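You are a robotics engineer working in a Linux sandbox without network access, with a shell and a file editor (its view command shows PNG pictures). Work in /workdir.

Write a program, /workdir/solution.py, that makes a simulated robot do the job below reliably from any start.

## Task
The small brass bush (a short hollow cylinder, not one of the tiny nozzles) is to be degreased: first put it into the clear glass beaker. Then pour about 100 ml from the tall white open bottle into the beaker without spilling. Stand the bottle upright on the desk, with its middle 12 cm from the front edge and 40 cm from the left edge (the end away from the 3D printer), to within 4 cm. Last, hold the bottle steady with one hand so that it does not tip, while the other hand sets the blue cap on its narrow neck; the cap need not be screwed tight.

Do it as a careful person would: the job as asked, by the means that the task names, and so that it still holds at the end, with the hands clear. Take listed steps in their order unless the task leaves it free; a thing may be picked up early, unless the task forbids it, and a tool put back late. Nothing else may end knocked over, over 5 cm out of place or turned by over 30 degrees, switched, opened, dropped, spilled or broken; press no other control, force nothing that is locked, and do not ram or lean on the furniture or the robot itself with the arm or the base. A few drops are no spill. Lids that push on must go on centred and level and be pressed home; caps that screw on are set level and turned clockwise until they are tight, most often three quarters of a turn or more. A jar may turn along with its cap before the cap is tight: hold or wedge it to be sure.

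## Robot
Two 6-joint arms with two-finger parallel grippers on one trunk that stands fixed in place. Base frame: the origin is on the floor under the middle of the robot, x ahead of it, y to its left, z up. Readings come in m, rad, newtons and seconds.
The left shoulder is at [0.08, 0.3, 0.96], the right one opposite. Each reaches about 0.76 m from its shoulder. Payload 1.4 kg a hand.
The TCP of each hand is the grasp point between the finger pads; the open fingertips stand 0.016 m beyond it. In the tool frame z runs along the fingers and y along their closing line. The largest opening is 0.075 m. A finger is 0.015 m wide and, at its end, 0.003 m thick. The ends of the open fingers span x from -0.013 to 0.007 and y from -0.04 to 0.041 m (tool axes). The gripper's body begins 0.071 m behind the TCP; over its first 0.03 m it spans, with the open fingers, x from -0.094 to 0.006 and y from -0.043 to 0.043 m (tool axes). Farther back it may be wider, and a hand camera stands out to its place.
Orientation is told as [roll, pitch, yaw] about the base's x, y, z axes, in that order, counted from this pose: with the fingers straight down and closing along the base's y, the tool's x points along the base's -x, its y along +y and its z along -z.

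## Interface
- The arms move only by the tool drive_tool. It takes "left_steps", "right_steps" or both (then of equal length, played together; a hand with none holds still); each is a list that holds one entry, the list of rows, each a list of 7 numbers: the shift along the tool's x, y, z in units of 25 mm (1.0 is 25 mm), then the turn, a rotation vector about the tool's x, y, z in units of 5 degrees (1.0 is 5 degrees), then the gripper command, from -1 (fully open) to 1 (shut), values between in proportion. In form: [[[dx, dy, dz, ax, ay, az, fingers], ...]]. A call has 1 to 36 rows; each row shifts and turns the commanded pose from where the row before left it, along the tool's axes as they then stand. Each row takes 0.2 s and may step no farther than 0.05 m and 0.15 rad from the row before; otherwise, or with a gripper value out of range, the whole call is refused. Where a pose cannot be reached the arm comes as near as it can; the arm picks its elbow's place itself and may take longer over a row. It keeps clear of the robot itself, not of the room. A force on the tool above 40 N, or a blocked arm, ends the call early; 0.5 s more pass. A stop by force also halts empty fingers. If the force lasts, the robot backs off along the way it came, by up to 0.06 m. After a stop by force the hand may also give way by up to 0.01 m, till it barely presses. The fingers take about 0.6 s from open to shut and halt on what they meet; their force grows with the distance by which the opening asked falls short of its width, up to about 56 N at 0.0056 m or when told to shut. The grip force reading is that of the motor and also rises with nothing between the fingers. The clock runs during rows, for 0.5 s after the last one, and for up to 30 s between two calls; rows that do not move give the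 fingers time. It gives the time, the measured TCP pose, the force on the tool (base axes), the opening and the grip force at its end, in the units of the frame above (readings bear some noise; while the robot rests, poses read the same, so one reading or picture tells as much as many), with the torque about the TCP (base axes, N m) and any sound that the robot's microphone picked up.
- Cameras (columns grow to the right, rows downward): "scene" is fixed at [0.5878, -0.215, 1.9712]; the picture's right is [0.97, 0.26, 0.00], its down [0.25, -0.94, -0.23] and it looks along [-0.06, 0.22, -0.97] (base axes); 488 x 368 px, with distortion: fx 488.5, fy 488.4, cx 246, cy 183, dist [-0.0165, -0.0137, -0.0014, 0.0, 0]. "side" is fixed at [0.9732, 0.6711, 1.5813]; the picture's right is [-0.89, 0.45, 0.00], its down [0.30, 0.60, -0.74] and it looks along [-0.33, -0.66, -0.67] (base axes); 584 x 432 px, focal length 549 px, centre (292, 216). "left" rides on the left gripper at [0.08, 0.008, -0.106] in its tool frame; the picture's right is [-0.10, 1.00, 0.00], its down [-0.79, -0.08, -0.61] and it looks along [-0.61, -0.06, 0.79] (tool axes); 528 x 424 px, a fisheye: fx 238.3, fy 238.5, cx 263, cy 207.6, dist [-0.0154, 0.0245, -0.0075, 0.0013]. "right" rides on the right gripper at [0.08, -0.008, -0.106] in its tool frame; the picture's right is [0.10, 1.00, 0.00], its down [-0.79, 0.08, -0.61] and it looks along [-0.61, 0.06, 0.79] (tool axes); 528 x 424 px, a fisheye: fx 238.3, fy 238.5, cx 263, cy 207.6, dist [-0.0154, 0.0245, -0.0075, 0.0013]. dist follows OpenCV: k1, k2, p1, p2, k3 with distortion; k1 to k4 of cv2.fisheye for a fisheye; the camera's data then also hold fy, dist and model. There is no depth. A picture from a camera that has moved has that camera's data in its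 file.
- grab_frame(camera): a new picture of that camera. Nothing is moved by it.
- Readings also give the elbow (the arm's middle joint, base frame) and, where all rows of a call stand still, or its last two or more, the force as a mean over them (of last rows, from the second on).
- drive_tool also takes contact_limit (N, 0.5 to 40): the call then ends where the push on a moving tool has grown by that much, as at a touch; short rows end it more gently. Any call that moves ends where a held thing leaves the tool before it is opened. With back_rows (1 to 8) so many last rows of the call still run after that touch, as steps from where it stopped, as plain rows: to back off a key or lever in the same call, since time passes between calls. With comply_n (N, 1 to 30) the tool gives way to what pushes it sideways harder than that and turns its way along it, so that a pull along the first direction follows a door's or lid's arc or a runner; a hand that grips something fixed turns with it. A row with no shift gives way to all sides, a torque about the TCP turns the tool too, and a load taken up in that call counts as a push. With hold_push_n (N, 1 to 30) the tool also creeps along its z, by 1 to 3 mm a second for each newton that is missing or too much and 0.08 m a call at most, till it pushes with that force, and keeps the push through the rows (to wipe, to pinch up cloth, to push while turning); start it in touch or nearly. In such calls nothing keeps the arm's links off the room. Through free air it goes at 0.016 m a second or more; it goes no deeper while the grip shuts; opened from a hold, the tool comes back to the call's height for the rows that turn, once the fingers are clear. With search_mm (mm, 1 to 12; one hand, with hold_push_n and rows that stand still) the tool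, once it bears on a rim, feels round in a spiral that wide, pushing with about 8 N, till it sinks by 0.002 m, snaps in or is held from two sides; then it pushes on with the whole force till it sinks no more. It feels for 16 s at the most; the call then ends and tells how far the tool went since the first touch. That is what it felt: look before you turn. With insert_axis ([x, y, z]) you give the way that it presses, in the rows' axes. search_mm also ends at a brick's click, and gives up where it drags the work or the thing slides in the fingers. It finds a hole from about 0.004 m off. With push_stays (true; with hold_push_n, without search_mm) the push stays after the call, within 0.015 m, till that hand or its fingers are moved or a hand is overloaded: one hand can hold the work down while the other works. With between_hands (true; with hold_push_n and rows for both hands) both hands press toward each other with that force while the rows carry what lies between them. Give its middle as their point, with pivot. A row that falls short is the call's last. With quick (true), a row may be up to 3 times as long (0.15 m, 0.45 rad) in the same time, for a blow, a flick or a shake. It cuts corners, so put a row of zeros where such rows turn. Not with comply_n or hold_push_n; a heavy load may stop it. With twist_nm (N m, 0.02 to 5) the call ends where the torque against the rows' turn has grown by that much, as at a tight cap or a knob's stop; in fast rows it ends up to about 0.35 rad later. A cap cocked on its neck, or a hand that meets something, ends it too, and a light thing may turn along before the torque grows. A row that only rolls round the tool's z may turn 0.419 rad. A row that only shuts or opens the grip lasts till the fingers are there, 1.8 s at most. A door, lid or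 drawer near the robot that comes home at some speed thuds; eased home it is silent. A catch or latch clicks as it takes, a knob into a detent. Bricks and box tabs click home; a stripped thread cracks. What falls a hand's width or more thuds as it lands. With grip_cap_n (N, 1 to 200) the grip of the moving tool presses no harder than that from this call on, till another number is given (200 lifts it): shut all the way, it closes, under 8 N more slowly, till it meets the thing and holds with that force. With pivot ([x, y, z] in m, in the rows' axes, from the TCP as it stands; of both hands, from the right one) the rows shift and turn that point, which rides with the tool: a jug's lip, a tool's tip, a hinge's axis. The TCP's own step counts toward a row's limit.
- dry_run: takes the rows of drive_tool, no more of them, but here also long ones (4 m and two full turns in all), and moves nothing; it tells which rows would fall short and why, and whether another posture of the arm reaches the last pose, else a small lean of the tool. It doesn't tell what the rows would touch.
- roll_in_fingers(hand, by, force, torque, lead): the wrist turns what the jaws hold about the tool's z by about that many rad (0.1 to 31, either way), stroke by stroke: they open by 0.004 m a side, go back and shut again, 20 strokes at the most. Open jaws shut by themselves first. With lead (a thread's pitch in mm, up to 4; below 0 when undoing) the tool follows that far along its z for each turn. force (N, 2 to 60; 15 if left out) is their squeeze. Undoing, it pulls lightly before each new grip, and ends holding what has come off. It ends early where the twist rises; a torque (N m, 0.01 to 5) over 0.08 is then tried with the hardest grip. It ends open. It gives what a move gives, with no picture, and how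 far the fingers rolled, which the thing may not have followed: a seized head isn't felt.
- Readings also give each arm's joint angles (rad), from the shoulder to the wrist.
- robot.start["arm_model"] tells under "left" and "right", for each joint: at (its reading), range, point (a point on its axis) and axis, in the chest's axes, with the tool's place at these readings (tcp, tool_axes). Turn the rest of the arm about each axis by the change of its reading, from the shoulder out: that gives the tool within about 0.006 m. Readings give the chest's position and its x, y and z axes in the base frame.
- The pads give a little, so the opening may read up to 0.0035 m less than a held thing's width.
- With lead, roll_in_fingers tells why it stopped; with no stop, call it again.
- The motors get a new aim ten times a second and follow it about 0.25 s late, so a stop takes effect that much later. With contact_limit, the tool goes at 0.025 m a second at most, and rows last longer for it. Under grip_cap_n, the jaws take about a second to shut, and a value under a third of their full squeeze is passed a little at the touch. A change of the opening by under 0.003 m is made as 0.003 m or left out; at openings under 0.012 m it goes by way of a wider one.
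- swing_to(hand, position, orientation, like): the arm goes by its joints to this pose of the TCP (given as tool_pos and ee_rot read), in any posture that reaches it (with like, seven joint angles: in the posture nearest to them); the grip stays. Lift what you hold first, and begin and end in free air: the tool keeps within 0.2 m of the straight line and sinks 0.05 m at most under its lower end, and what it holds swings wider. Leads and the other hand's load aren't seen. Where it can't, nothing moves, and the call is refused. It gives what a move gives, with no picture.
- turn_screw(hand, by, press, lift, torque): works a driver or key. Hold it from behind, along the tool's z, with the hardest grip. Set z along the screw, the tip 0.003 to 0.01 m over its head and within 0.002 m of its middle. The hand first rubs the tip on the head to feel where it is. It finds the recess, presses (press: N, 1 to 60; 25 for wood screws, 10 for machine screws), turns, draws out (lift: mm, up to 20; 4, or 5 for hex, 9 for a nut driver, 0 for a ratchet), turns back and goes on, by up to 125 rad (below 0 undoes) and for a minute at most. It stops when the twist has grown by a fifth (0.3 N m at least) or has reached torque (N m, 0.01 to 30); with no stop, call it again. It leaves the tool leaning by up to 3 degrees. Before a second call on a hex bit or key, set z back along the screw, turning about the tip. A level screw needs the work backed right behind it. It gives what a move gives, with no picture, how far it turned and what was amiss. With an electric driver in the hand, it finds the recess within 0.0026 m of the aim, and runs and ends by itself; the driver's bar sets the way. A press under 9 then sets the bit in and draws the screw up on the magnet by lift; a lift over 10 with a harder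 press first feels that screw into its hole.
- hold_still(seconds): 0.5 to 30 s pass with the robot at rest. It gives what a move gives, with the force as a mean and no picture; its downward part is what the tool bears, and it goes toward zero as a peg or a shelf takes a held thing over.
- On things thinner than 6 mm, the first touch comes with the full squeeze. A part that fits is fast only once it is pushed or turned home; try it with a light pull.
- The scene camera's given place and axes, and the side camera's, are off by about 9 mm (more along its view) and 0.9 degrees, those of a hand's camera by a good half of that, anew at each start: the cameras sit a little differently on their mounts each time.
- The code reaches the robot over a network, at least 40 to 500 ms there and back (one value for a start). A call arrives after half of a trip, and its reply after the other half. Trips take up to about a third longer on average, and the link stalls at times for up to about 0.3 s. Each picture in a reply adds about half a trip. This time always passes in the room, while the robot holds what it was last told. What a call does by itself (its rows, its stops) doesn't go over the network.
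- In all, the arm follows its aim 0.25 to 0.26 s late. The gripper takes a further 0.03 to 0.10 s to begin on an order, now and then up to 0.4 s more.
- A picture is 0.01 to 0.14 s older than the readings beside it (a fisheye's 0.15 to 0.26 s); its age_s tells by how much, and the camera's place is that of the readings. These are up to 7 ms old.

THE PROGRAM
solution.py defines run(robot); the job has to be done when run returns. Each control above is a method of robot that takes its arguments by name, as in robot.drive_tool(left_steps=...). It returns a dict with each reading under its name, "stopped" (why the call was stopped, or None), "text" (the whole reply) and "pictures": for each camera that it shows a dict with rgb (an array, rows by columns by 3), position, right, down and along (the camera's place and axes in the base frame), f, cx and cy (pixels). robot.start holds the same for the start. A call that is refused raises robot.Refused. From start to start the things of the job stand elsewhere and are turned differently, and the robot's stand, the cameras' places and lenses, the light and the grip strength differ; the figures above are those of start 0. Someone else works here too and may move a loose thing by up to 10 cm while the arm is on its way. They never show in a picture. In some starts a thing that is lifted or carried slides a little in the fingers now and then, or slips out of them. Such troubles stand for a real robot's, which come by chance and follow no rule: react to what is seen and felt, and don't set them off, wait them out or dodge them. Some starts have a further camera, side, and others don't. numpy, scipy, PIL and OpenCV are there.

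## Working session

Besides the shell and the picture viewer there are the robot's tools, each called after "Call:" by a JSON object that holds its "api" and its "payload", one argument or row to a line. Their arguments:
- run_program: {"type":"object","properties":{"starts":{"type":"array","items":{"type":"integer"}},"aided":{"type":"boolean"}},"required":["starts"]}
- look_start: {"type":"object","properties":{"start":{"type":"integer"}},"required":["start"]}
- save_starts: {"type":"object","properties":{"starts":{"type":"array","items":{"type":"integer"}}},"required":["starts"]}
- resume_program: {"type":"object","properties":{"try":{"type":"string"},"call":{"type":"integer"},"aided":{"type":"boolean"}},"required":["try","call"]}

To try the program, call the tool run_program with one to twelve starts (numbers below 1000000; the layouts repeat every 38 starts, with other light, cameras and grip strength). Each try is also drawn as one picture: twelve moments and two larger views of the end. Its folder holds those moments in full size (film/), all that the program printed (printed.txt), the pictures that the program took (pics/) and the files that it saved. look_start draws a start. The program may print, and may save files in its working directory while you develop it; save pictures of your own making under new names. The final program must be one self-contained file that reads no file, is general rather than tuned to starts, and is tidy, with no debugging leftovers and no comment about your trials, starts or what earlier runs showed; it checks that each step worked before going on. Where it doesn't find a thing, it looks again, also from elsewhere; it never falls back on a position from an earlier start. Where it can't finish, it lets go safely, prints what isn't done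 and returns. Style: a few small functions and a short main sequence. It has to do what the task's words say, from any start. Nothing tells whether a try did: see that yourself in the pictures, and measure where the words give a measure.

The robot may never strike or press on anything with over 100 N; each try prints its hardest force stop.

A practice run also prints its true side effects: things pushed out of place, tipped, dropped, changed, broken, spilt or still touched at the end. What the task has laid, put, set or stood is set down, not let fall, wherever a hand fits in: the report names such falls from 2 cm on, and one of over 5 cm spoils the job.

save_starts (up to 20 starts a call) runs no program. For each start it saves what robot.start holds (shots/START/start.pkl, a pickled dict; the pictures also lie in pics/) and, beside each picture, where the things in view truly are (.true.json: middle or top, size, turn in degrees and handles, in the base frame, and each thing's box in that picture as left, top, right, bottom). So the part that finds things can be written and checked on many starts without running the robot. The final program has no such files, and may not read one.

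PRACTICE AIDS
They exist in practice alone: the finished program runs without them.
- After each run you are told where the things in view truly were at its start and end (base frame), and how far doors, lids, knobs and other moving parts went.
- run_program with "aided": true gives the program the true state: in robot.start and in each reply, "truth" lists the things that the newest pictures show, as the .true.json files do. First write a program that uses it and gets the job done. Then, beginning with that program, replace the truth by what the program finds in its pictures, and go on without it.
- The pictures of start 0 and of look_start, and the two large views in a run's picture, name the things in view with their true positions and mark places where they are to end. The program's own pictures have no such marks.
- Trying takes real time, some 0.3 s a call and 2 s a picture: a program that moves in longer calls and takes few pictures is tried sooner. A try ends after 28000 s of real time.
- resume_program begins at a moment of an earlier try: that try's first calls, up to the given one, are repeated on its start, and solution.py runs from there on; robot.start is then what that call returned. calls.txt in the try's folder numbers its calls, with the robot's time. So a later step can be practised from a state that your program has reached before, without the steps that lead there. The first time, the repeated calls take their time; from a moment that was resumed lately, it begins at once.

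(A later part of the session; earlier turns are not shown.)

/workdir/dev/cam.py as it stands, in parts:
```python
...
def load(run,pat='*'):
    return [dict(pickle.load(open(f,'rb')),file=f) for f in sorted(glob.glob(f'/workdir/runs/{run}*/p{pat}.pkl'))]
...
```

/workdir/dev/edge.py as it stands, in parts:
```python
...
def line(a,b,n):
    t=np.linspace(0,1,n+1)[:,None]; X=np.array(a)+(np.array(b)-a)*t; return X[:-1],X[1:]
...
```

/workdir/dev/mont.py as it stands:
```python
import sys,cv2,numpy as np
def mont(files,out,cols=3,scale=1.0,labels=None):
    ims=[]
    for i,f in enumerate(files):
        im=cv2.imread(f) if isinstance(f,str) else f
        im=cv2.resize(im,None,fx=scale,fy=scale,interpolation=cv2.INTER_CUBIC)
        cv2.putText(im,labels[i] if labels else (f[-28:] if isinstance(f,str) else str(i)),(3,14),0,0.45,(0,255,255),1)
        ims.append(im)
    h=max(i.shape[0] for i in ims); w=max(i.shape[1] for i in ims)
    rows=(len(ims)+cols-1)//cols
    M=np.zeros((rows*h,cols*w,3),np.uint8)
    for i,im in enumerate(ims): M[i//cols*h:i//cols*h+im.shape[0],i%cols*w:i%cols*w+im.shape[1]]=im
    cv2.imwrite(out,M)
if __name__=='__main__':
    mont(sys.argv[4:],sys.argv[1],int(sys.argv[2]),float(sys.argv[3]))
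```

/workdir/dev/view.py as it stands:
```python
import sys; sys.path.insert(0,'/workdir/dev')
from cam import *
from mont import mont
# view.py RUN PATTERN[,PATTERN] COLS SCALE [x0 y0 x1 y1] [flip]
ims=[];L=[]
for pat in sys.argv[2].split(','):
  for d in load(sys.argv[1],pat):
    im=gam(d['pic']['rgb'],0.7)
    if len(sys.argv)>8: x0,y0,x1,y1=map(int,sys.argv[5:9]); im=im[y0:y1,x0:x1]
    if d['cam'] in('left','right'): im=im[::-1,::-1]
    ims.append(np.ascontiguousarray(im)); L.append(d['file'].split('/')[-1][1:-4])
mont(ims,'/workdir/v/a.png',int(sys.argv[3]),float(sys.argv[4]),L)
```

Call:
{"api": "run_program", "payload": {
  "starts": [5],
  "aided": true
}}

```text
start 5: the program ran to its end; ended at 156 s after 173 calls; force stops 0; side effects: none; picture: runs/007_start5/film.png
truly, at the start (base frame, m): brass bush middle [0.657, -0.061, 0.758], turned -52.0 degrees; lab beaker middle [0.594, 0.023, 0.797], turned 162.0 degrees; alcohol bottle middle [0.548, -0.1, 0.827], turned 50.0 degrees; black desk top top [0.7, -0.08, 0.75], turned -90.0 degrees; alcohol bottle cap middle [0.47, -0.054, 0.758], turned -90.0 degrees; sticky note middle [0.462, -0.284, 0.754], its own corners [[0.421, -0.25, 0.753], [0.427, -0.325, 0.753], [0.502, -0.319, 0.754], [0.496, -0.244, 0.754]], 100% lying open; sticky note pad middle [0.461, -0.285, 0.751], turned -85.0 degrees; rubber grommet middle [0.53, 0.423, 0.753], turned 0.0 degrees; pennant key tag middle [0.558, 0.208, 0.753], turned -137.0 degrees; spray button middle [0.628, -0.39, 0.858], slid to -0.0 (shut 0.0, open 0.004); spray cap middle [0.456, -0.528, 0.764], turned -90.0 degrees; spray bottle middle [0.628, -0.39, 0.798], turned -142.0 degrees; pencil middle [0.627, -0.324, 0.754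], turned -108.0 degrees; printed test tower middle [0.686, -0.338, 0.871], turned -82.0 degrees; pennant key tag middle [0.65, 0.187, 0.753], turned -142.0 degrees; nozzle packet middle [0.668, -0.152, 0.757], turned -140.0 degrees
truly, at the end (base frame, m): brass bush middle [0.657, -0.061, 0.758], turned -52.0 degrees; lab beaker middle [0.594, 0.023, 0.797], turned 162.0 degrees; alcohol bottle middle [0.542, -0.084, 0.827], turned 51.0 degrees; black desk top top [0.7, -0.08, 0.75], turned -90.0 degrees; alcohol bottle cap middle [0.542, -0.084, 0.904], turned -89.0 degrees; sticky note middle [0.462, -0.284, 0.754], its own corners [[0.421, -0.25, 0.753], [0.427, -0.325, 0.753], [0.502, -0.319, 0.754], [0.496, -0.244, 0.754]], 100% lying open; next sticky note middle [0.462, -0.284, 0.753], its own corners [[0.421, -0.25, 0.753], [0.427, -0.325, 0.753], [0.502, -0.319, 0.753], [0.496, -0.244, 0.753]], 100% lying open; sticky note pad middle [0.461, -0.285, 0.751], turned -85.0 degrees; nozzle packet middle [0.668, -0.152, 0.757], turned -140.0 degrees; spray button middle [0.628, -0.39, 0.858], slid to -0.0 (shut 0.0, open 0.004); brass nozzle middle [0.693, -0.15, 0.757], turned -165.0 degrees; spray cap middle [0.456, -0.528, 0.764], turned -90.0 degrees; spray bottle middle [0.628, -0.39, 0.798], turned -142.0 degrees; pencil middle [0.627, -0.324, 0.754], turned -108.0 degrees; printed test tower middle [0.686, -0.338, 0.871], turned -82.0 degrees; head end stop middle [0.655, -0.531, 0.942], slid to -0.0 (shut 0.0, open 0.002)
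truly, parts that move: spray button slides from 0 (shut) to 4 (open) mm: -0 at the start, -0 to -0 on the way, -0 at the end; head end stop slides from 0 (shut) to 2 (open) mm: -0 at the start, -0 to -0 on the way, -0 at the end; gantry end stop slides from 0 (shut) to 2 (open) mm: -0 at the start, -0 to -0 on the way, -0 at the end
8] 0 tcp [ 0.5526 -0.0947  0.9158] F [ 4.8 -4.8  2.4] w 0.032
above[0, 0.003] cap [0.547, -0.093, 0.924] 1 bot [0.547, -0.093, 0.848] 1 tcp [ 0.5477 -0.0906  0.936 ] F [-3.   2.5 -1.1] w 0.032
down0 cap [0.545, -0.092, 0.911] 1 bot [0.545, -0.091, 0.835] 1 tcp [ 0.5473 -0.09    0.9242] F [ 1.  -1.  -2.1] w 0.032
down1 cap [0.545, -0.091, 0.904] 0 bot [0.545, -0.091, 0.828] 0 tcp [ 0.5483 -0.0893  0.9172] F [ 2.3 -2.3 -1.5] w 0.032
down2 cap [0.545, -0.091, 0.904] 0 bot [0.545, -0.091, 0.828] 0 tcp [ 0.5486 -0.089   0.917 ] F [ 4.3 -2.5 -0.4] w 0.032
down3 cap [0.545, -0.091, 0.904] 0 bot [0.545, -0.091, 0.828] 0 tcp [ 0.5482 -0.09    0.9161] F [-5.   5.1 -1.8] w 0.032
down4 cap [0.547, -0.092, 0.904] 0 bot [0.546, -0.092, 0.828] 0 tcp [ 0.5502 -0.0905  0.9165] F [ 4.9 -4.1  2.8] w 0.032
above[0.004, 0] cap [0.547, -0.09, 0.92] 1 bot [0.546, -0.089, 0.844] 1 tcp [ 0.5505 -0.0863  0.9325] F [ 0.1 -2.  -1.8] w 0.032
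down0 cap [0.546, -0.089, 0.905] 2 bot [0.544, -0.087, 0.829] 2 tcp [ 0.5499 -0.0853  0.9182] F [ 4.1 -4.2 -1.7] w 0.032
down1 cap [0.547, -0.089, 0.904] 2 bot [0.545, -0.088, 0.828] 2 tcp [ 0.5507 -0.0867  0.9183] F [ 8.8 -7.5 -1.8] w 0.032
down2 cap [0.548, -0.09, 0.904] 1 bot [0.547, -0.089, 0.828] 1 tcp [ 0.5526 -0.0874  0.9179] F [ 9.5 -7.7  0. ] w 0.032
down3 cap [0.548, -0.09, 0.904] 1 bot [0.547, -0.089, 0.828] 1 tcp [ 0.5527 -0.0867  0.9171] F [ 5.2 -3.9  0.1] w 0.032
down4 cap [0.549, -0.09, 0.904] 2 bot [0.548, -0.089, 0.828] 2 tcp [ 0.5538 -0.0877  0.9172] F [ 5.1 -3.9  1.5] w 0.032
above[0, 0] cap [0.549, -0.089, 0.921] 2 bot [0.547, -0.088, 0.845] 2 tcp [ 0.5516 -0.0859  0.9335] F [-0.9  0.6 -1.8] w 0.032
down0 cap [0.546, -0.087, 0.905] 4 bot [0.542, -0.084, 0.829] 3 tcp [ 0.5499 -0.0848  0.9191] F [ 5.  -4.1 -3. ] w 0.032
down1 cap [0.546, -0.087, 0.905] 3 bot [0.543, -0.084, 0.829] 3 tcp [ 0.5496 -0.0853  0.9187] F [ 9.4 -6.9 -0.5] w 0.032
down2 cap [0.546, -0.087, 0.905] 3 bot [0.543, -0.085, 0.829] 3 tcp [ 0.5495 -0.0856  0.9178] F [ 0.5  0.6 -1.3] w 0.032
down3 cap [0.546, -0.087, 0.905] 2 bot [0.544, -0.086, 0.829] 2 tcp [ 0.5505 -0.0856  0.9177] F [ 6.  -5.2  0.8] w 0.032
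down4 cap [0.546, -0.087, 0.904] 2 bot [0.544, -0.086, 0.829] 2 tcp [ 0.5503 -0.0855  0.9174] F [ 5.9 -5.2  0.3] w 0.032
open cap [0.542, -0.084, 0.904] 0 bot [0.542, -0.084, 0.827] 0 tcp [ 0.5529 -0.0872  0.9191] F [ 6.2 -5.   0.4] w 0.056
end cap [0.542, -0.084, 0.904] 0 bot [0.542, -0.084, 0.827] 0 tcp [ 0.5547 -0.0885  0.9547] F [-3.8  2.7 -0.3] w 0.056
```

```bash
cd /workdir && head -24 runs/007_start5/printed.txt | cut -c1-170; python3 dev/view.py 007_start5 '*_pre,*_at,*_grip,*above?0, 0?,*_down0,*_end' 4 1.3 120 60 420 330
```

```text
pre cap [0.47, -0.054, 0.758] 0 bot [0.548, -0.1, 0.827] 0 tcp [ 0.4696 -0.0534  0.8075] F [-3.4  3.  -2.2] w 0.056
at cap [0.47, -0.054, 0.758] 0 bot [0.548, -0.1, 0.827] 0 tcp [ 0.4706 -0.0544  0.7687] F [-4.   2.9  1.5] w 0.056
grip cap [0.469, -0.056, 0.758] 0 bot [0.548, -0.1, 0.827] 0 tcp [ 0.4712 -0.0547  0.7698] F [-3.8  2.7  1.5] w 0.032
up cap [0.467, -0.053, 0.941] 1 bot [0.548, -0.1, 0.827] 0 tcp [ 0.4705 -0.0512  0.953 ] F [-1.7  0.7 -3.2] w 0.032
above[0, 0] cap [0.541, -0.096, 0.921] 0 bot [0.548, -0.1, 0.827] 0 tcp [ 0.5446 -0.0917  0.9333] F [-2.6  1.7 -0.1] w 0.032
down0 cap [0.542, -0.096, 0.913] 2 bot [0.548, -0.1, 0.827] 0 tcp [ 0.546  -0.0928  0.9258] F [ 3.9 -3.2  0.7] w 0.032
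down1 cap [0.543, -0.097, 0.913] 2 bot [0.548, -0.1, 0.827] 0 tcp [ 0.5463 -0.0931  0.9255] F [ 4.1 -3.3  1.2] w 0.032
down2 cap [0.543, -0.097, 0.913] 3 bot [0.548, -0.1, 0.828] 0 tcp [ 0.5473 -0.0936  0.9256] F [ 9.6 -7.9  3.4] w 0.032
down3 cap [0.545, -0.098, 0.913] 3 bot [0.549, -0.101, 0.828] 1 tcp [ 0.549  -0.0944  0.9247] F [-2.7  1.6  1.3] w 0.032
down4 cap [0.548, -0.1, 0.913] 4 bot [0.55, -0.101, 0.828] 2 tcp [ 0.5512 -0.0959  0.9251] F [ 5.3 -4.7  3.3] w 0.032
above[0.002, 0] cap [0.543, -0.094, 0.92] 2 bot [0.548, -0.1, 0.827] 0 tcp [ 0.5466 -0.0901  0.9323] F [-0.3  1.1  0.9] w 0.032
down0 cap [0.545, -0.096, 0.913] 3 bot [0.548, -0.1, 0.827] 0 tcp [ 0.5491 -0.092   0.9252] F [ 1.9 -3.1  0.9] w 0.032
down1 cap [0.546, -0.096, 0.913] 3 bot [0.548, -0.1, 0.828] 0 tcp [ 0.5498 -0.0926  0.925 ] F [ 4.2 -3.4  3.3] w 0.032
down2 cap [0.547, -0.097, 0.912] 4 bot [0.549, -0.1, 0.828] 0 tcp [ 0.5503 -0.0934  0.9245] F [ 3.5 -3.7  3.8] w 0.032
down3 cap [0.549, -0.099, 0.913] 4 bot [0.549, -0.101, 0.828] 1 tcp [ 0.5524 -0.0948  0.9246] F [ 4.9 -4.3  4. ] w 0.032
down4 cap [0.548, -0.098, 0.904] 0 bot [0.548, -0.099, 0.828] 0 tcp [ 0.5526 -0.0947  0.9158] F [ 4.8 -4.8  2.4] w 0.032
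above[0, 0.003] cap [0.547, -0.093, 0.924] 1 bot [0.547, -0.093, 0.848] 1 tcp [ 0.5477 -0.0906  0.936 ] F [-3.   2.5 -1.1] w 0.032
down0 cap [0.545, -0.092, 0.911] 1 bot [0.545, -0.091, 0.835] 1 tcp [ 0.5473 -0.09    0.9242] F [ 1.  -1.  -2.1] w 0.032
down1 cap [0.545, -0.091, 0.904] 0 bot [0.545, -0.091, 0.828] 0 tcp [ 0.5483 -0.0893  0.9172] F [ 2.3 -2.3 -1.5] w 0.032
down2 cap [0.545, -0.091, 0.904] 0 bot [0.545, -0.091, 0.828] 0 tcp [ 0.5486 -0.089   0.917 ] F [ 4.3 -2.5 -0.4] w 0.032
down3 cap [0.545, -0.091, 0.904] 0 bot [0.545, -0.091, 0.828] 0 tcp [ 0.5482 -0.09    0.9161] F [-5.   5.1 -1.8] w 0.032
down4 cap [0.547, -0.092, 0.904] 0 bot [0.546, -0.092, 0.828] 0 tcp [ 0.5502 -0.0905  0.9165] F [ 4.9 -4.1  2.8] w 0.032
above[0.004, 0] cap [0.547, -0.09, 0.92] 1 bot [0.546, -0.089, 0.844] 1 tcp [ 0.5505 -0.0863  0.9325] F [ 0.1 -2.  -1.8] w 0.032
down0 cap [0.546, -0.089, 0.905] 2 bot [0.544, -0.087, 0.829] 2 tcp [ 0.5499 -0.0853  0.9182] F [ 4.1 -4.2 -1.7] w 0.032
```

View /workdir/v/a.png

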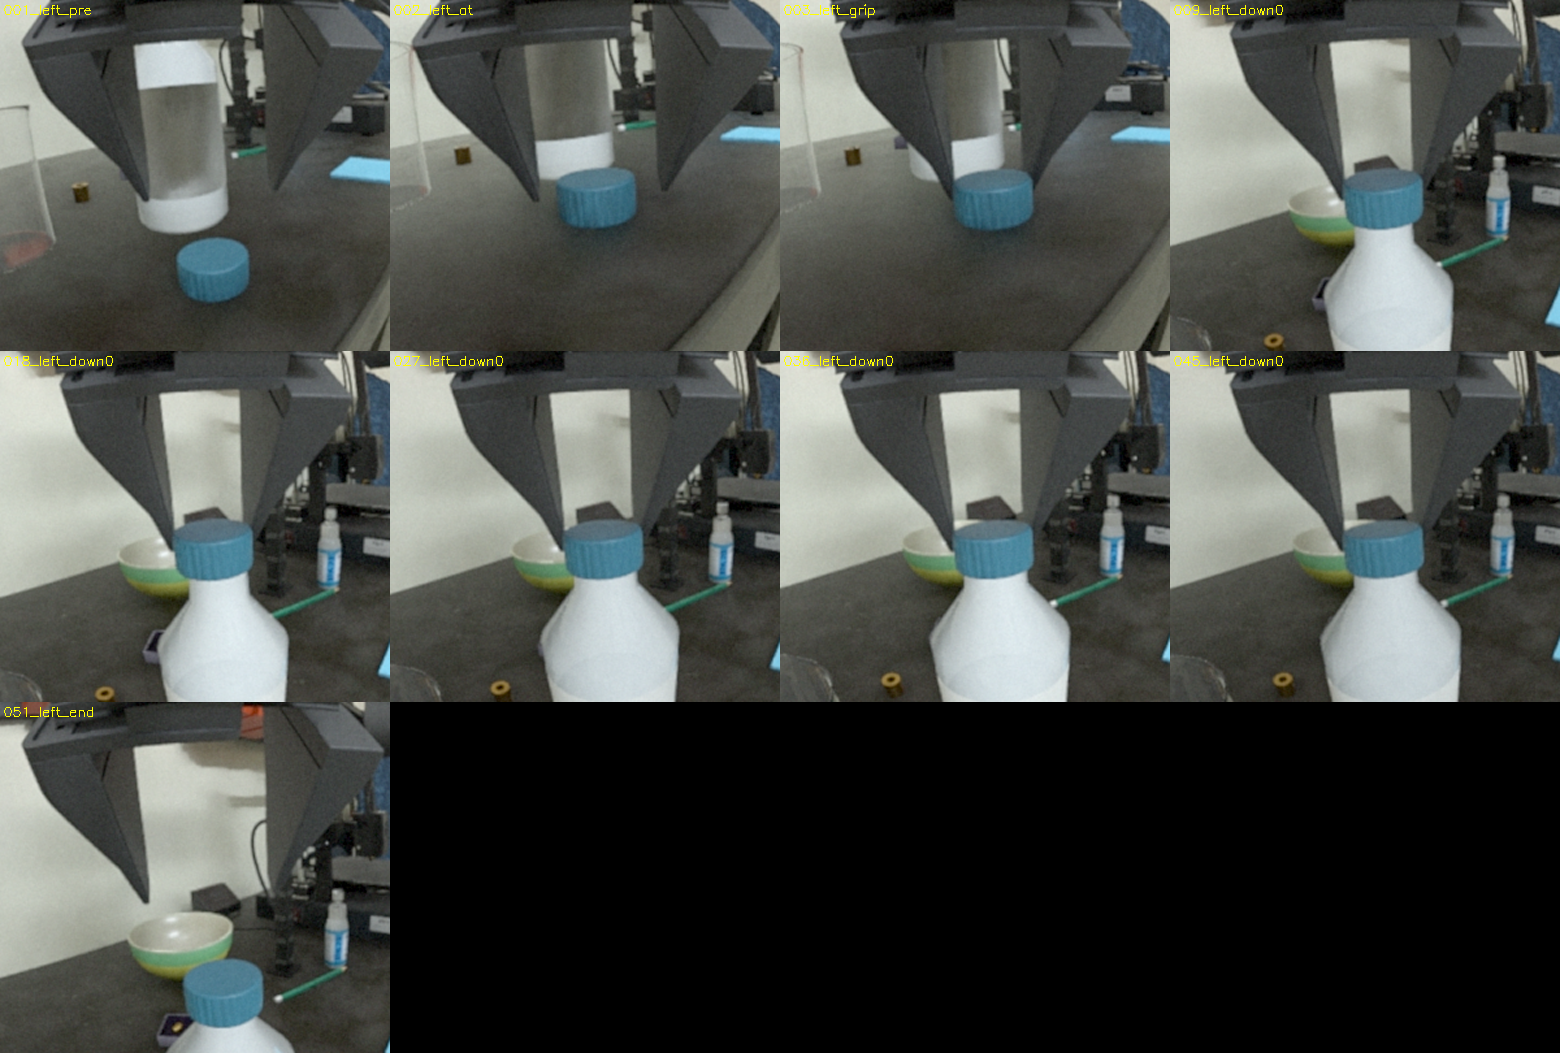

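```bash
cd /workdir
mkdir -p dev/src && cat > dev/kin2.py <<'E'
import numpy as np, pickle
from scipy.spatial.transform import Rotation as Rot
np.set_printoptions(precision=4,suppress=True,linewidth=200)
R0=np.diag([-1.,1,-1]); D=np.radians
def rv(v): return Rot.from_rotvec(v).as_matrix()
def lg(R): return Rot.from_matrix(R).as_rotvec()
def ori(yaw,tilt,roll=0): return rv([0,0,yaw])@rv([0,-tilt,0])@R0@rv([0,0,roll])
L1,L2,L3,BEND,TCP=0.264,0.2522,0.0739,0.2402,np.array([0.044,0,0.1666])
def fk(side,q):
    a,q1,q3,q4,s,r=q; S=q1+q3+q4; ang=np.array([q1,q1+q3-BEND,S]); L=np.array([L1,L2,L3])
    rad=0.02+L@np.sin(ang); R=rv([0,0,a])@Rot.from_euler('YXZ',[S,s,r]).as_matrix()
    return np.array([0.06+rad*np.cos(a),side*0.3+rad*np.sin(a),0.96+L@np.cos(ang)])+R@TCP,R
def ik(side,p,R):
    w=p-R@TCP-[0.06,side*0.3,0.96]; a=np.arctan2(w[1],w[0]); S,s,r=Rot.from_matrix(rv([0,0,-a])@R).as_euler('YXZ'); S%=2*np.pi
    x=np.hypot(w[0],w[1])-0.02-L3*np.sin(S); z=w[2]-L3*np.cos(S)
    b=np.arccos((x*x+z*z-L1*L1-L2*L2)/(2*L1*L2)); q1=np.arctan2(x,z)-np.arctan2(L2*np.sin(b),L1+L2*np.cos(b))
    return np.array([a,q1,b+BEND,S-q1-b-BEND,s,r])
E
cat > dev/e5.py <<'E'
def run(robot):
    r=robot.start; log=[]
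    def pose(h): return np.array(r[h+'_tool_pos']),Rot.from_euler('xyz',r[h+'_ee_rot']).as_matrix()@R0
    for h,sd in(('left',1),('right',-1)):
        cmd=pose(h)
        def go(qs,tag):
            nonlocal r,cmd
            rows=[]
            for q in qs:
                p,R=fk(sd,q); rows.append([*map(float,cmd[1].T@(p-cmd[0])/0.025),*map(float,lg(cmd[1].T@R)/D(5)),-1]); cmd=(p,R)
            r=robot.drive_tool(**{h+'_steps':[rows]})
            if r['stopped']: print(r['stopped'])
            log.append(dict(h=h,tag=tag,cmd=qs[-1],q=ik(sd,*pose(h)),j=r[h+'_joint angles'],F=r[h+'_ft_force'],M=r[h+'_moment'],t=r['time']))
        q=ik(sd,*cmd)
        for k,(p,t,ro) in enumerate([([0.33,0.3,1.02],15,0),([0.55,0.1,1.02],40,0),([0.72,0.1,1.02],65,40),([0.45,0.1,1.0],75,0),([0.33,0.3,1.02],15,0)]):
            q1=ik(sd,np.array(p)*[1,sd,1],ori(D(-15*sd),D(t),D(ro))); go([q+(q1-q)*u for u in np.linspace(0,1,21)[1:]],(k,'go')); q=q1
            go([q],(k,'hold')); go([q]*5,(k,'hold'))
            if k in(0,4): continue
            for u in [*range(1,9),*range(7,-9,-1),*range(-7,1)]: go([q+u*D(0.2)*np.array([1,1,-1,1,1,1])],(k,u))
            for u in (6,-6,10,-10,0): go([q+u*D(0.2)*np.array([1,1,-1,1,1,1])],(k,u))
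    pickle.dump(log,open('log.pkl','wb'))
E
cat dev/kin2.py dev/e5.py > solution.py
```

```text
(no output)
```

Call:
{"api": "run_program", "payload": {
  "starts": [5,3],
  "aided": true
}}

```text
start 5: the program ran to its end; ended at 289 s after 252 calls; force stops 0; side effects: none; picture: runs/008_start5/film.png
truly, at the start (base frame, m): brass bush middle [0.657, -0.061, 0.758], turned -52.0 degrees; lab beaker middle [0.594, 0.023, 0.797], turned 162.0 degrees; alcohol bottle middle [0.548, -0.1, 0.827], turned 50.0 degrees; black desk top top [0.7, -0.08, 0.75], turned -90.0 degrees; alcohol bottle cap middle [0.47, -0.054, 0.758], turned -90.0 degrees; sticky note middle [0.462, -0.284, 0.754], its own corners [[0.421, -0.25, 0.753], [0.427, -0.325, 0.753], [0.502, -0.319, 0.754], [0.496, -0.244, 0.754]], 100% lying open; sticky note pad middle [0.461, -0.285, 0.751], turned -85.0 degrees; rubber grommet middle [0.53, 0.423, 0.753], turned 0.0 degrees; pennant key tag middle [0.558, 0.208, 0.753], turned -137.0 degrees; spray button middle [0.628, -0.39, 0.858], slid to -0.0 (shut 0.0, open 0.004); spray cap middle [0.456, -0.528, 0.764], turned -90.0 degrees; spray bottle middle [0.628, -0.39, 0.798], turned -142.0 degrees; pencil middle [0.627, -0.324, 0.754], turned -108.0 degrees; printed test tower middle [0.686, -0.338, 0.871], turned -82.0 degrees; pennant key tag middle [0.65, 0.187, 0.753], turned -142.0 degrees; nozzle packet middle [0.668, -0.152, 0.757], turned -140.0 degrees
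truly, at the end (base frame, m): brass bush middle [0.657, -0.061, 0.758], turned -52.0 degrees; lab beaker middle [0.594, 0.023, 0.797], turned 162.0 degrees; alcohol bottle middle [0.548, -0.1, 0.827], turned 50.0 degrees; black desk top top [0.7, -0.08, 0.75], turned -90.0 degrees; alcohol bottle cap middle [0.47, -0.054, 0.758], turned -90.0 degrees; sticky note middle [0.462, -0.284, 0.754], its own corners [[0.421, -0.25, 0.753], [0.427, -0.325, 0.753], [0.502, -0.319, 0.754], [0.496, -0.244, 0.754]], 100% lying open; sticky note pad middle [0.461, -0.285, 0.751], turned -85.0 degrees; spray button middle [0.628, -0.39, 0.858], slid to -0.0 (shut 0.0, open 0.004); rubber grommet middle [0.53, 0.423, 0.753], turned 0.0 degrees; spray cap middle [0.456, -0.528, 0.764], turned -90.0 degrees; pennant key tag middle [0.558, 0.208, 0.753], turned -137.0 degrees; spray bottle middle [0.628, -0.39, 0.798], turned -142.0 degrees; printed test tower middle [0.686, -0.338, 0.871], turned -82.0 degrees; pencil middle [0.627, -0.324, 0.754], turned -108.0 degrees; print head lead middle [0.666, -0.509, 1.046]; print head middle [0.638, -0.578, 0.925], slid to 0.0 (shut 0.0, open 0.17)
truly, parts that move: spray button slides from 0 (shut) to 4 (open) mm: -0 at the start, -0 to -0 on the way, -0 at the end; head end stop slides from 0 (shut) to 2 (open) mm: -0 at the start, -0 to -0 on the way, -0 at the end; gantry end stop slides from 0 (shut) to 2 (open) mm: -0 at the start, -0 to -0 on the way, -0 at the end; taped box flap turns from 0 (shut) to 255 (open) degrees: 238 at the start, 238 to 238 on the way, 238 at the end; print head slides from 0 (shut) to 170 (open) mm: 0 at the start, 0 to 0 on the way, 0 at the end

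start 3: the program ran to its end; ended at 320 s after 252 calls; force stops 0; side effects: none; picture: runs/008_start3/film.png
truly, at the start (base frame, m): brass bush middle [0.725, 0.19, 0.758], turned 151.0 degrees; lab beaker middle [0.565, 0.106, 0.797], turned 13.0 degrees; alcohol bottle middle [0.46, -0.147, 0.827], turned -30.0 degrees; black desk top top [0.7, -0.08, 0.75], turned -90.0 degrees; alcohol bottle cap middle [0.528, -0.02, 0.758], turned -90.0 degrees; sticky note middle [0.462, -0.284, 0.754], its own corners [[0.421, -0.25, 0.753], [0.427, -0.325, 0.753], [0.502, -0.319, 0.754], [0.496, -0.244, 0.754]], 100% lying open; sticky note pad middle [0.461, -0.285, 0.751], turned -85.0 degrees; rubber grommet middle [0.53, 0.423, 0.753], turned 0.0 degrees; pennant key tag middle [0.558, 0.208, 0.753], turned -137.0 degrees; spray button middle [0.628, -0.39, 0.858], slid to -0.0 (shut 0.0, open 0.004); spray cap middle [0.456, -0.528, 0.764], turned -90.0 degrees; spray bottle middle [0.628, -0.39, 0.798], turned -142.0 degrees; pencil middle [0.627, -0.324, 0.754], turned -108.0 degrees; printed test tower middle [0.686, -0.338, 0.871], turned -82.0 degrees; pennant key tag middle [0.65, 0.187, 0.753], turned -142.0 degrees; nozzle packet middle [0.668, -0.152, 0.757], turned -140.0 degrees
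truly, at the end (base frame, m): brass bush middle [0.725, 0.19, 0.758], turned 151.0 degrees; lab beaker middle [0.565, 0.106, 0.797], turned 13.0 degrees; alcohol bottle middle [0.46, -0.147, 0.827], turned -30.0 degrees; black desk top top [0.7, -0.08, 0.75], turned -90.0 degrees; alcohol bottle cap middle [0.528, -0.02, 0.758], turned -90.0 degrees; sticky note middle [0.462, -0.284, 0.754], its own corners [[0.421, -0.25, 0.753], [0.427, -0.325, 0.753], [0.502, -0.319, 0.754], [0.496, -0.244, 0.754]], 100% lying open; sticky note pad middle [0.461, -0.285, 0.751], turned -85.0 degrees; rubber grommet middle [0.53, 0.423, 0.753], turned 0.0 degrees; spray button middle [0.628, -0.39, 0.858], slid to -0.0 (shut 0.0, open 0.004); pennant key tag middle [0.558, 0.208, 0.753], turned -137.0 degrees; spray cap middle [0.456, -0.528, 0.764], turned -90.0 degrees; spray bottle middle [0.628, -0.39, 0.798], turned -142.0 degrees; printed test tower middle [0.686, -0.338, 0.871], turned -82.0 degrees; print head lead middle [0.666, -0.509, 1.046]; pencil middle [0.627, -0.324, 0.754], turned -108.0 degrees; print head middle [0.638, -0.578, 0.925], slid to 0.0 (shut 0.0, open 0.17)
truly, parts that move: spray button slides from 0 (shut) to 4 (open) mm: -0 at the start, -0 to -0 on the way, -0 at the end; gantry end stop slides from 0 (shut) to 2 (open) mm: -0 at the start, -0 to -0 on the way, -0 at the end; print head slides from 0 (shut) to 170 (open) mm: 0 at the start, 0 to 0 on the way, 0 at the end; taped box flap turns from 0 (shut) to 255 (open) degrees: 238 at the start, 238 to 238 on the way, 238 at the end
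```

```bash
cd /workdir && cat > dev/t.py <<'E'
import pickle,numpy as np,sys
np.set_printoptions(formatter={'float':lambda x:'%5.2f'%x},linewidth=200)
L=pickle.load(open('runs/008_start5/log.pkl','rb'))
base=None
for l in L:
    if l['h']=='left' and (l['tag'][0]==1 or l['tag'][1] in('go',)):
        if l['tag'][1]=='go': base=l['cmd']
        print('%-10s'%str(l['tag']),np.degrees(l['q']-base),np.degrees(l['cmd']-l['q']),np.array(l['F']))
E
python3 dev/t.py
```

```text
(0, 'go')  [-0.08  0.19 -0.13 -0.34 -0.38 -0.58] [ 0.08 -0.19  0.13  0.34  0.38  0.58] [ 3.40  0.20  1.60]
(1, 'go')  [-0.06 -0.52  0.38  0.54  0.08  0.14] [ 0.06  0.52 -0.38 -0.54 -0.08 -0.14] [-9.30  4.70 -5.70]
(1, 'hold') [-0.05 -0.65  0.57  0.35  0.15  0.25] [ 0.05  0.65 -0.57 -0.35 -0.15 -0.25] [-5.70  2.70 -2.00]
(1, 'hold') [-0.06 -0.61  0.51  0.38  0.15  0.25] [ 0.06  0.61 -0.51 -0.38 -0.15 -0.25] [-5.50  3.20 -2.50]
(1, 1)     [-0.01 -0.60  0.47  0.41  0.10  0.20] [ 0.21  0.80 -0.67 -0.21  0.10  0.00] [-2.60  0.80 -1.80]
(1, 2)     [ 0.13 -0.57  0.46  0.26  0.22  0.22] [ 0.27  0.97 -0.86  0.14  0.18  0.18] [-4.20  1.40 -0.30]
(1, 3)     [ 0.22 -0.43  0.33  0.36  0.29  0.29] [ 0.38  1.03 -0.93  0.24  0.31  0.31] [-3.90  1.70 -0.90]
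(1, 4)     [ 0.42 -0.11 -0.04  0.51  0.43  0.30] [ 0.38  0.91 -0.76  0.29  0.37  0.50] [-0.10  0.60  0.30]
(1, 5)     [ 0.66  0.02 -0.26  0.63  0.81  0.61] [ 0.34  0.98 -0.74  0.37  0.19  0.39] [ 1.80 -1.30  1.00]
(1, 6)     [ 0.82 -0.05  0.08  0.35  0.92  0.74] [ 0.38  1.25 -1.28  0.85  0.28  0.46] [ 1.70 -0.30  2.00]
(1, 7)     [ 0.94  0.46 -0.50  1.05  0.89  0.87] [ 0.46  0.94 -0.90  0.35  0.51  0.53] [-5.40  1.40 -1.70]
(1, 8)     [ 1.33  0.50 -0.53  0.99  1.38  1.26] [ 0.27  1.10 -1.07  0.61  0.22  0.34] [-2.90  1.30 -1.10]
(1, 7)     [ 1.23  0.50 -0.55  1.13  1.42  1.22] [ 0.17  0.90 -0.85  0.27 -0.02  0.18] [-2.70  1.00 -1.40]
(1, 6)     [ 1.24  0.46 -0.51  1.01  1.45  1.28] [-0.04  0.74 -0.69  0.19 -0.25 -0.08] [-0.50  0.30  0.80]
(1, 5)     [ 1.18  0.41 -0.45  1.00  1.49  1.33] [-0.18  0.59 -0.55  0.00 -0.49 -0.33] [-3.90  1.50 -3.10]
(1, 4)     [ 1.01  0.42  0.34  0.23  1.13  1.02] [-0.21  0.38 -1.14  0.57 -0.33 -0.22] [-6.60  2.90 -3.70]
(1, 3)     [ 0.96  0.47 -0.15  0.56  1.09  0.99] [-0.36  0.13 -0.45  0.04 -0.49 -0.39] [-3.90  1.80 -3.20]
(1, 2)     [ 0.61  0.39 -0.02  0.42  0.85  0.86] [-0.21  0.01 -0.38 -0.02 -0.45 -0.46] [-1.80  2.40 -0.90]
(1, 1)     [ 0.29  0.46 -0.09  0.45  0.49  0.55] [-0.09 -0.26 -0.11 -0.25 -0.29 -0.35] [-2.60  2.30 -2.50]
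(1, 0)     [-0.04  0.41  0.09 -0.09  0.07  0.34] [ 0.04 -0.41 -0.09  0.09 -0.07 -0.34] [ 1.40  0.80  0.10]
(1, -1)    [-0.14  0.36  0.25 -0.20  0.00  0.26] [-0.06 -0.56 -0.05  0.00 -0.20 -0.46] [-2.70  1.50 -2.40]
(1, -2)    [-0.25  0.17  0.61 -0.66 -0.03 -0.20] [-0.15 -0.57 -0.21  0.26 -0.37 -0.20] [-0.40  0.50 -1.30]
(1, -3)    [-0.38  0.20  0.48 -0.54 -0.11 -0.29] [-0.22 -0.80  0.12 -0.06 -0.49 -0.31] [-0.90  1.30 -2.60]
(1, -4)    [-0.46  0.05  0.75 -0.77 -0.17 -0.34] [-0.34 -0.85  0.05 -0.03 -0.63 -0.46] [ 3.30 -1.50  0.60]
(1, -5)    [-0.76 -0.03  0.66 -0.66 -0.72 -0.57] [-0.24 -0.97  0.34 -0.34 -0.28 -0.43] [ 6.80 -2.80  1.70]
(1, -6)    [-1.05  0.07  0.38 -0.44 -0.96 -0.80] [-0.15 -1.27  0.82 -0.76 -0.24 -0.40] [-0.30  0.20 -2.70]
(1, -7)    [-1.09 -0.40  0.93 -1.23 -0.88 -1.05] [-0.31 -1.00  0.47 -0.17 -0.52 -0.35] [ 6.30 -2.40  2.40]
(1, -8)    [-1.65 -0.64  1.23 -1.38 -1.53 -1.38] [ 0.05 -0.96  0.37 -0.22 -0.07 -0.22] [ 1.70 -0.50  1.20]
(1, -7)    [-1.47 -0.72  1.53 -1.53 -1.55 -1.43] [ 0.07 -0.68 -0.13  0.13  0.15  0.03] [ 5.10 -2.40  3.10]
(1, -6)    [-1.40 -0.68  1.40 -1.37 -1.25 -1.30] [ 0.20 -0.52 -0.20  0.17  0.05  0.10] [ 0.90 -0.50 -0.40]
(1, -5)    [-1.39 -0.64  1.34 -1.34 -1.32 -1.38] [ 0.39 -0.36 -0.34  0.34  0.32  0.38] [ 0.60 -1.90  0.00]
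(1, -4)    [-1.12 -0.75  1.40 -1.02 -1.18 -1.29] [ 0.32 -0.05 -0.60  0.22  0.38  0.49] [-2.30  0.60 -2.20]
(1, -3)    [-0.93 -0.77  1.38 -0.98 -1.17 -1.15] [ 0.33  0.17 -0.78  0.38  0.57  0.55] [ 1.10 -1.70  0.10]
(1, -2)    [-0.75 -0.65  0.90 -0.43 -0.86 -0.77] [ 0.35  0.25 -0.50  0.03  0.46  0.37] [-2.50  0.10 -1.40]
(1, -1)    [-0.44 -0.71  0.98 -0.48 -0.60 -0.52] [ 0.24  0.51 -0.78  0.28  0.40  0.32] [-0.70 -0.20 -0.20]
(1, 0)     [-0.38 -0.72  1.03 -0.58 -0.57 -0.34] [ 0.38  0.72 -1.03  0.58  0.57  0.34] [-3.30  1.30 -0.80]
(1, 6)     [ 0.83  0.29 -0.39  0.72  0.76  0.50] [ 0.37  0.91 -0.81  0.48  0.44  0.70] [-4.20  1.50 -1.60]
(1, -6)    [-1.03 -0.66  2.18 -1.73 -0.60 -0.93] [-0.17 -0.54 -0.98  0.53 -0.60 -0.27] [ 2.80 -0.80 -0.80]
(1, 10)    [ 1.80  0.95 -0.97  1.24  1.85  1.66] [ 0.20  1.05 -1.03  0.76  0.15  0.34] [-8.50  2.30 -4.00]
(1, -10)   [-1.60 -1.17  2.30 -1.65 -1.33 -1.55] [-0.40 -0.83 -0.30 -0.35 -0.67 -0.45] [ 4.00 -1.50 -0.10]
(1, 0)     [-0.19 -1.19  0.83 -0.41 -0.35 -0.24] [ 0.19  1.19 -0.83  0.41  0.35  0.24] [-6.90  2.10 -3.50]
(2, 'go')  [-0.27 -0.84  0.69  0.43 -0.08 -0.40] [ 0.27  0.84 -0.69 -0.43  0.08  0.40] [-14.20  5.80 -3.60]
(3, 'go')  [ 0.15  0.52 -0.44  0.48  0.34  0.52] [-0.15 -0.52  0.44 -0.48 -0.34 -0.52] [ 4.00 -1.30  1.40]
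(4, 'go')  [-0.29  0.11  0.28 -0.39 -0.37 -0.27] [ 0.29 -0.11 -0.28  0.39  0.37  0.27] [-3.70 -1.20 -3.90]
```

```bash
cd /workdir && cat > dev/t.py <<'E'
import pickle,numpy as np,sys
sys.path.insert(0,'dev')
from kin2 import *
from mont import mont
import cv2
np.set_printoptions(formatter={'float':lambda x:'%5.2f'%x},linewidth=200)
ims=[]
for s in (5,3):
  L=pickle.load(open(f'runs/008_start{s}/log.pkl','rb'))
  for h,m in(('left',-1),('right',1)):
    for k in (1,2,3):
        S=[l for l in L if l['h']==h and l['tag'][0]==k]
        J=np.array([l['j'] for l in S])[:,[0,1,3,4,5,6]]; J[:,4]-=np.pi/2; J*=[m,1,1,1,m,m]
        C=np.array([l['cmd'] for l in S]); Q=np.array([l['q'] for l in S])
        if s==5 and k==1: print(np.degrees((J-Q).mean(0)),np.degrees((J-Q).std(0)))
        im=np.full((170,6*250,3),255,np.uint8)
        for j in range(6):
            cv2.line(im,(250*j,85),(250*j+240,85),(200,200,200))
            for Y,c in((C,(0,0,0)),(J,(0,0,255)),):
                pts=np.c_[250*j+6*np.arange(len(Y)),85-40*np.degrees(Y[:,j]-C[0,j])].astype(np.int32); cv2.polylines(im,[pts],False,c)
        if h=='left' or k==1: ims.append(im)
mont(ims,'v/a.png',1,1.0)
E
python3 dev/t.py
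```

```text
[ 0.01  0.04 -0.01 -0.02 -0.02  0.01] [ 0.03  0.05  0.10  0.07  0.07  0.06]
[-0.01  0.01 -0.01 -0.01 -0.01 -0.01] [ 0.04  0.07  0.12  0.10  0.06  0.05]
```

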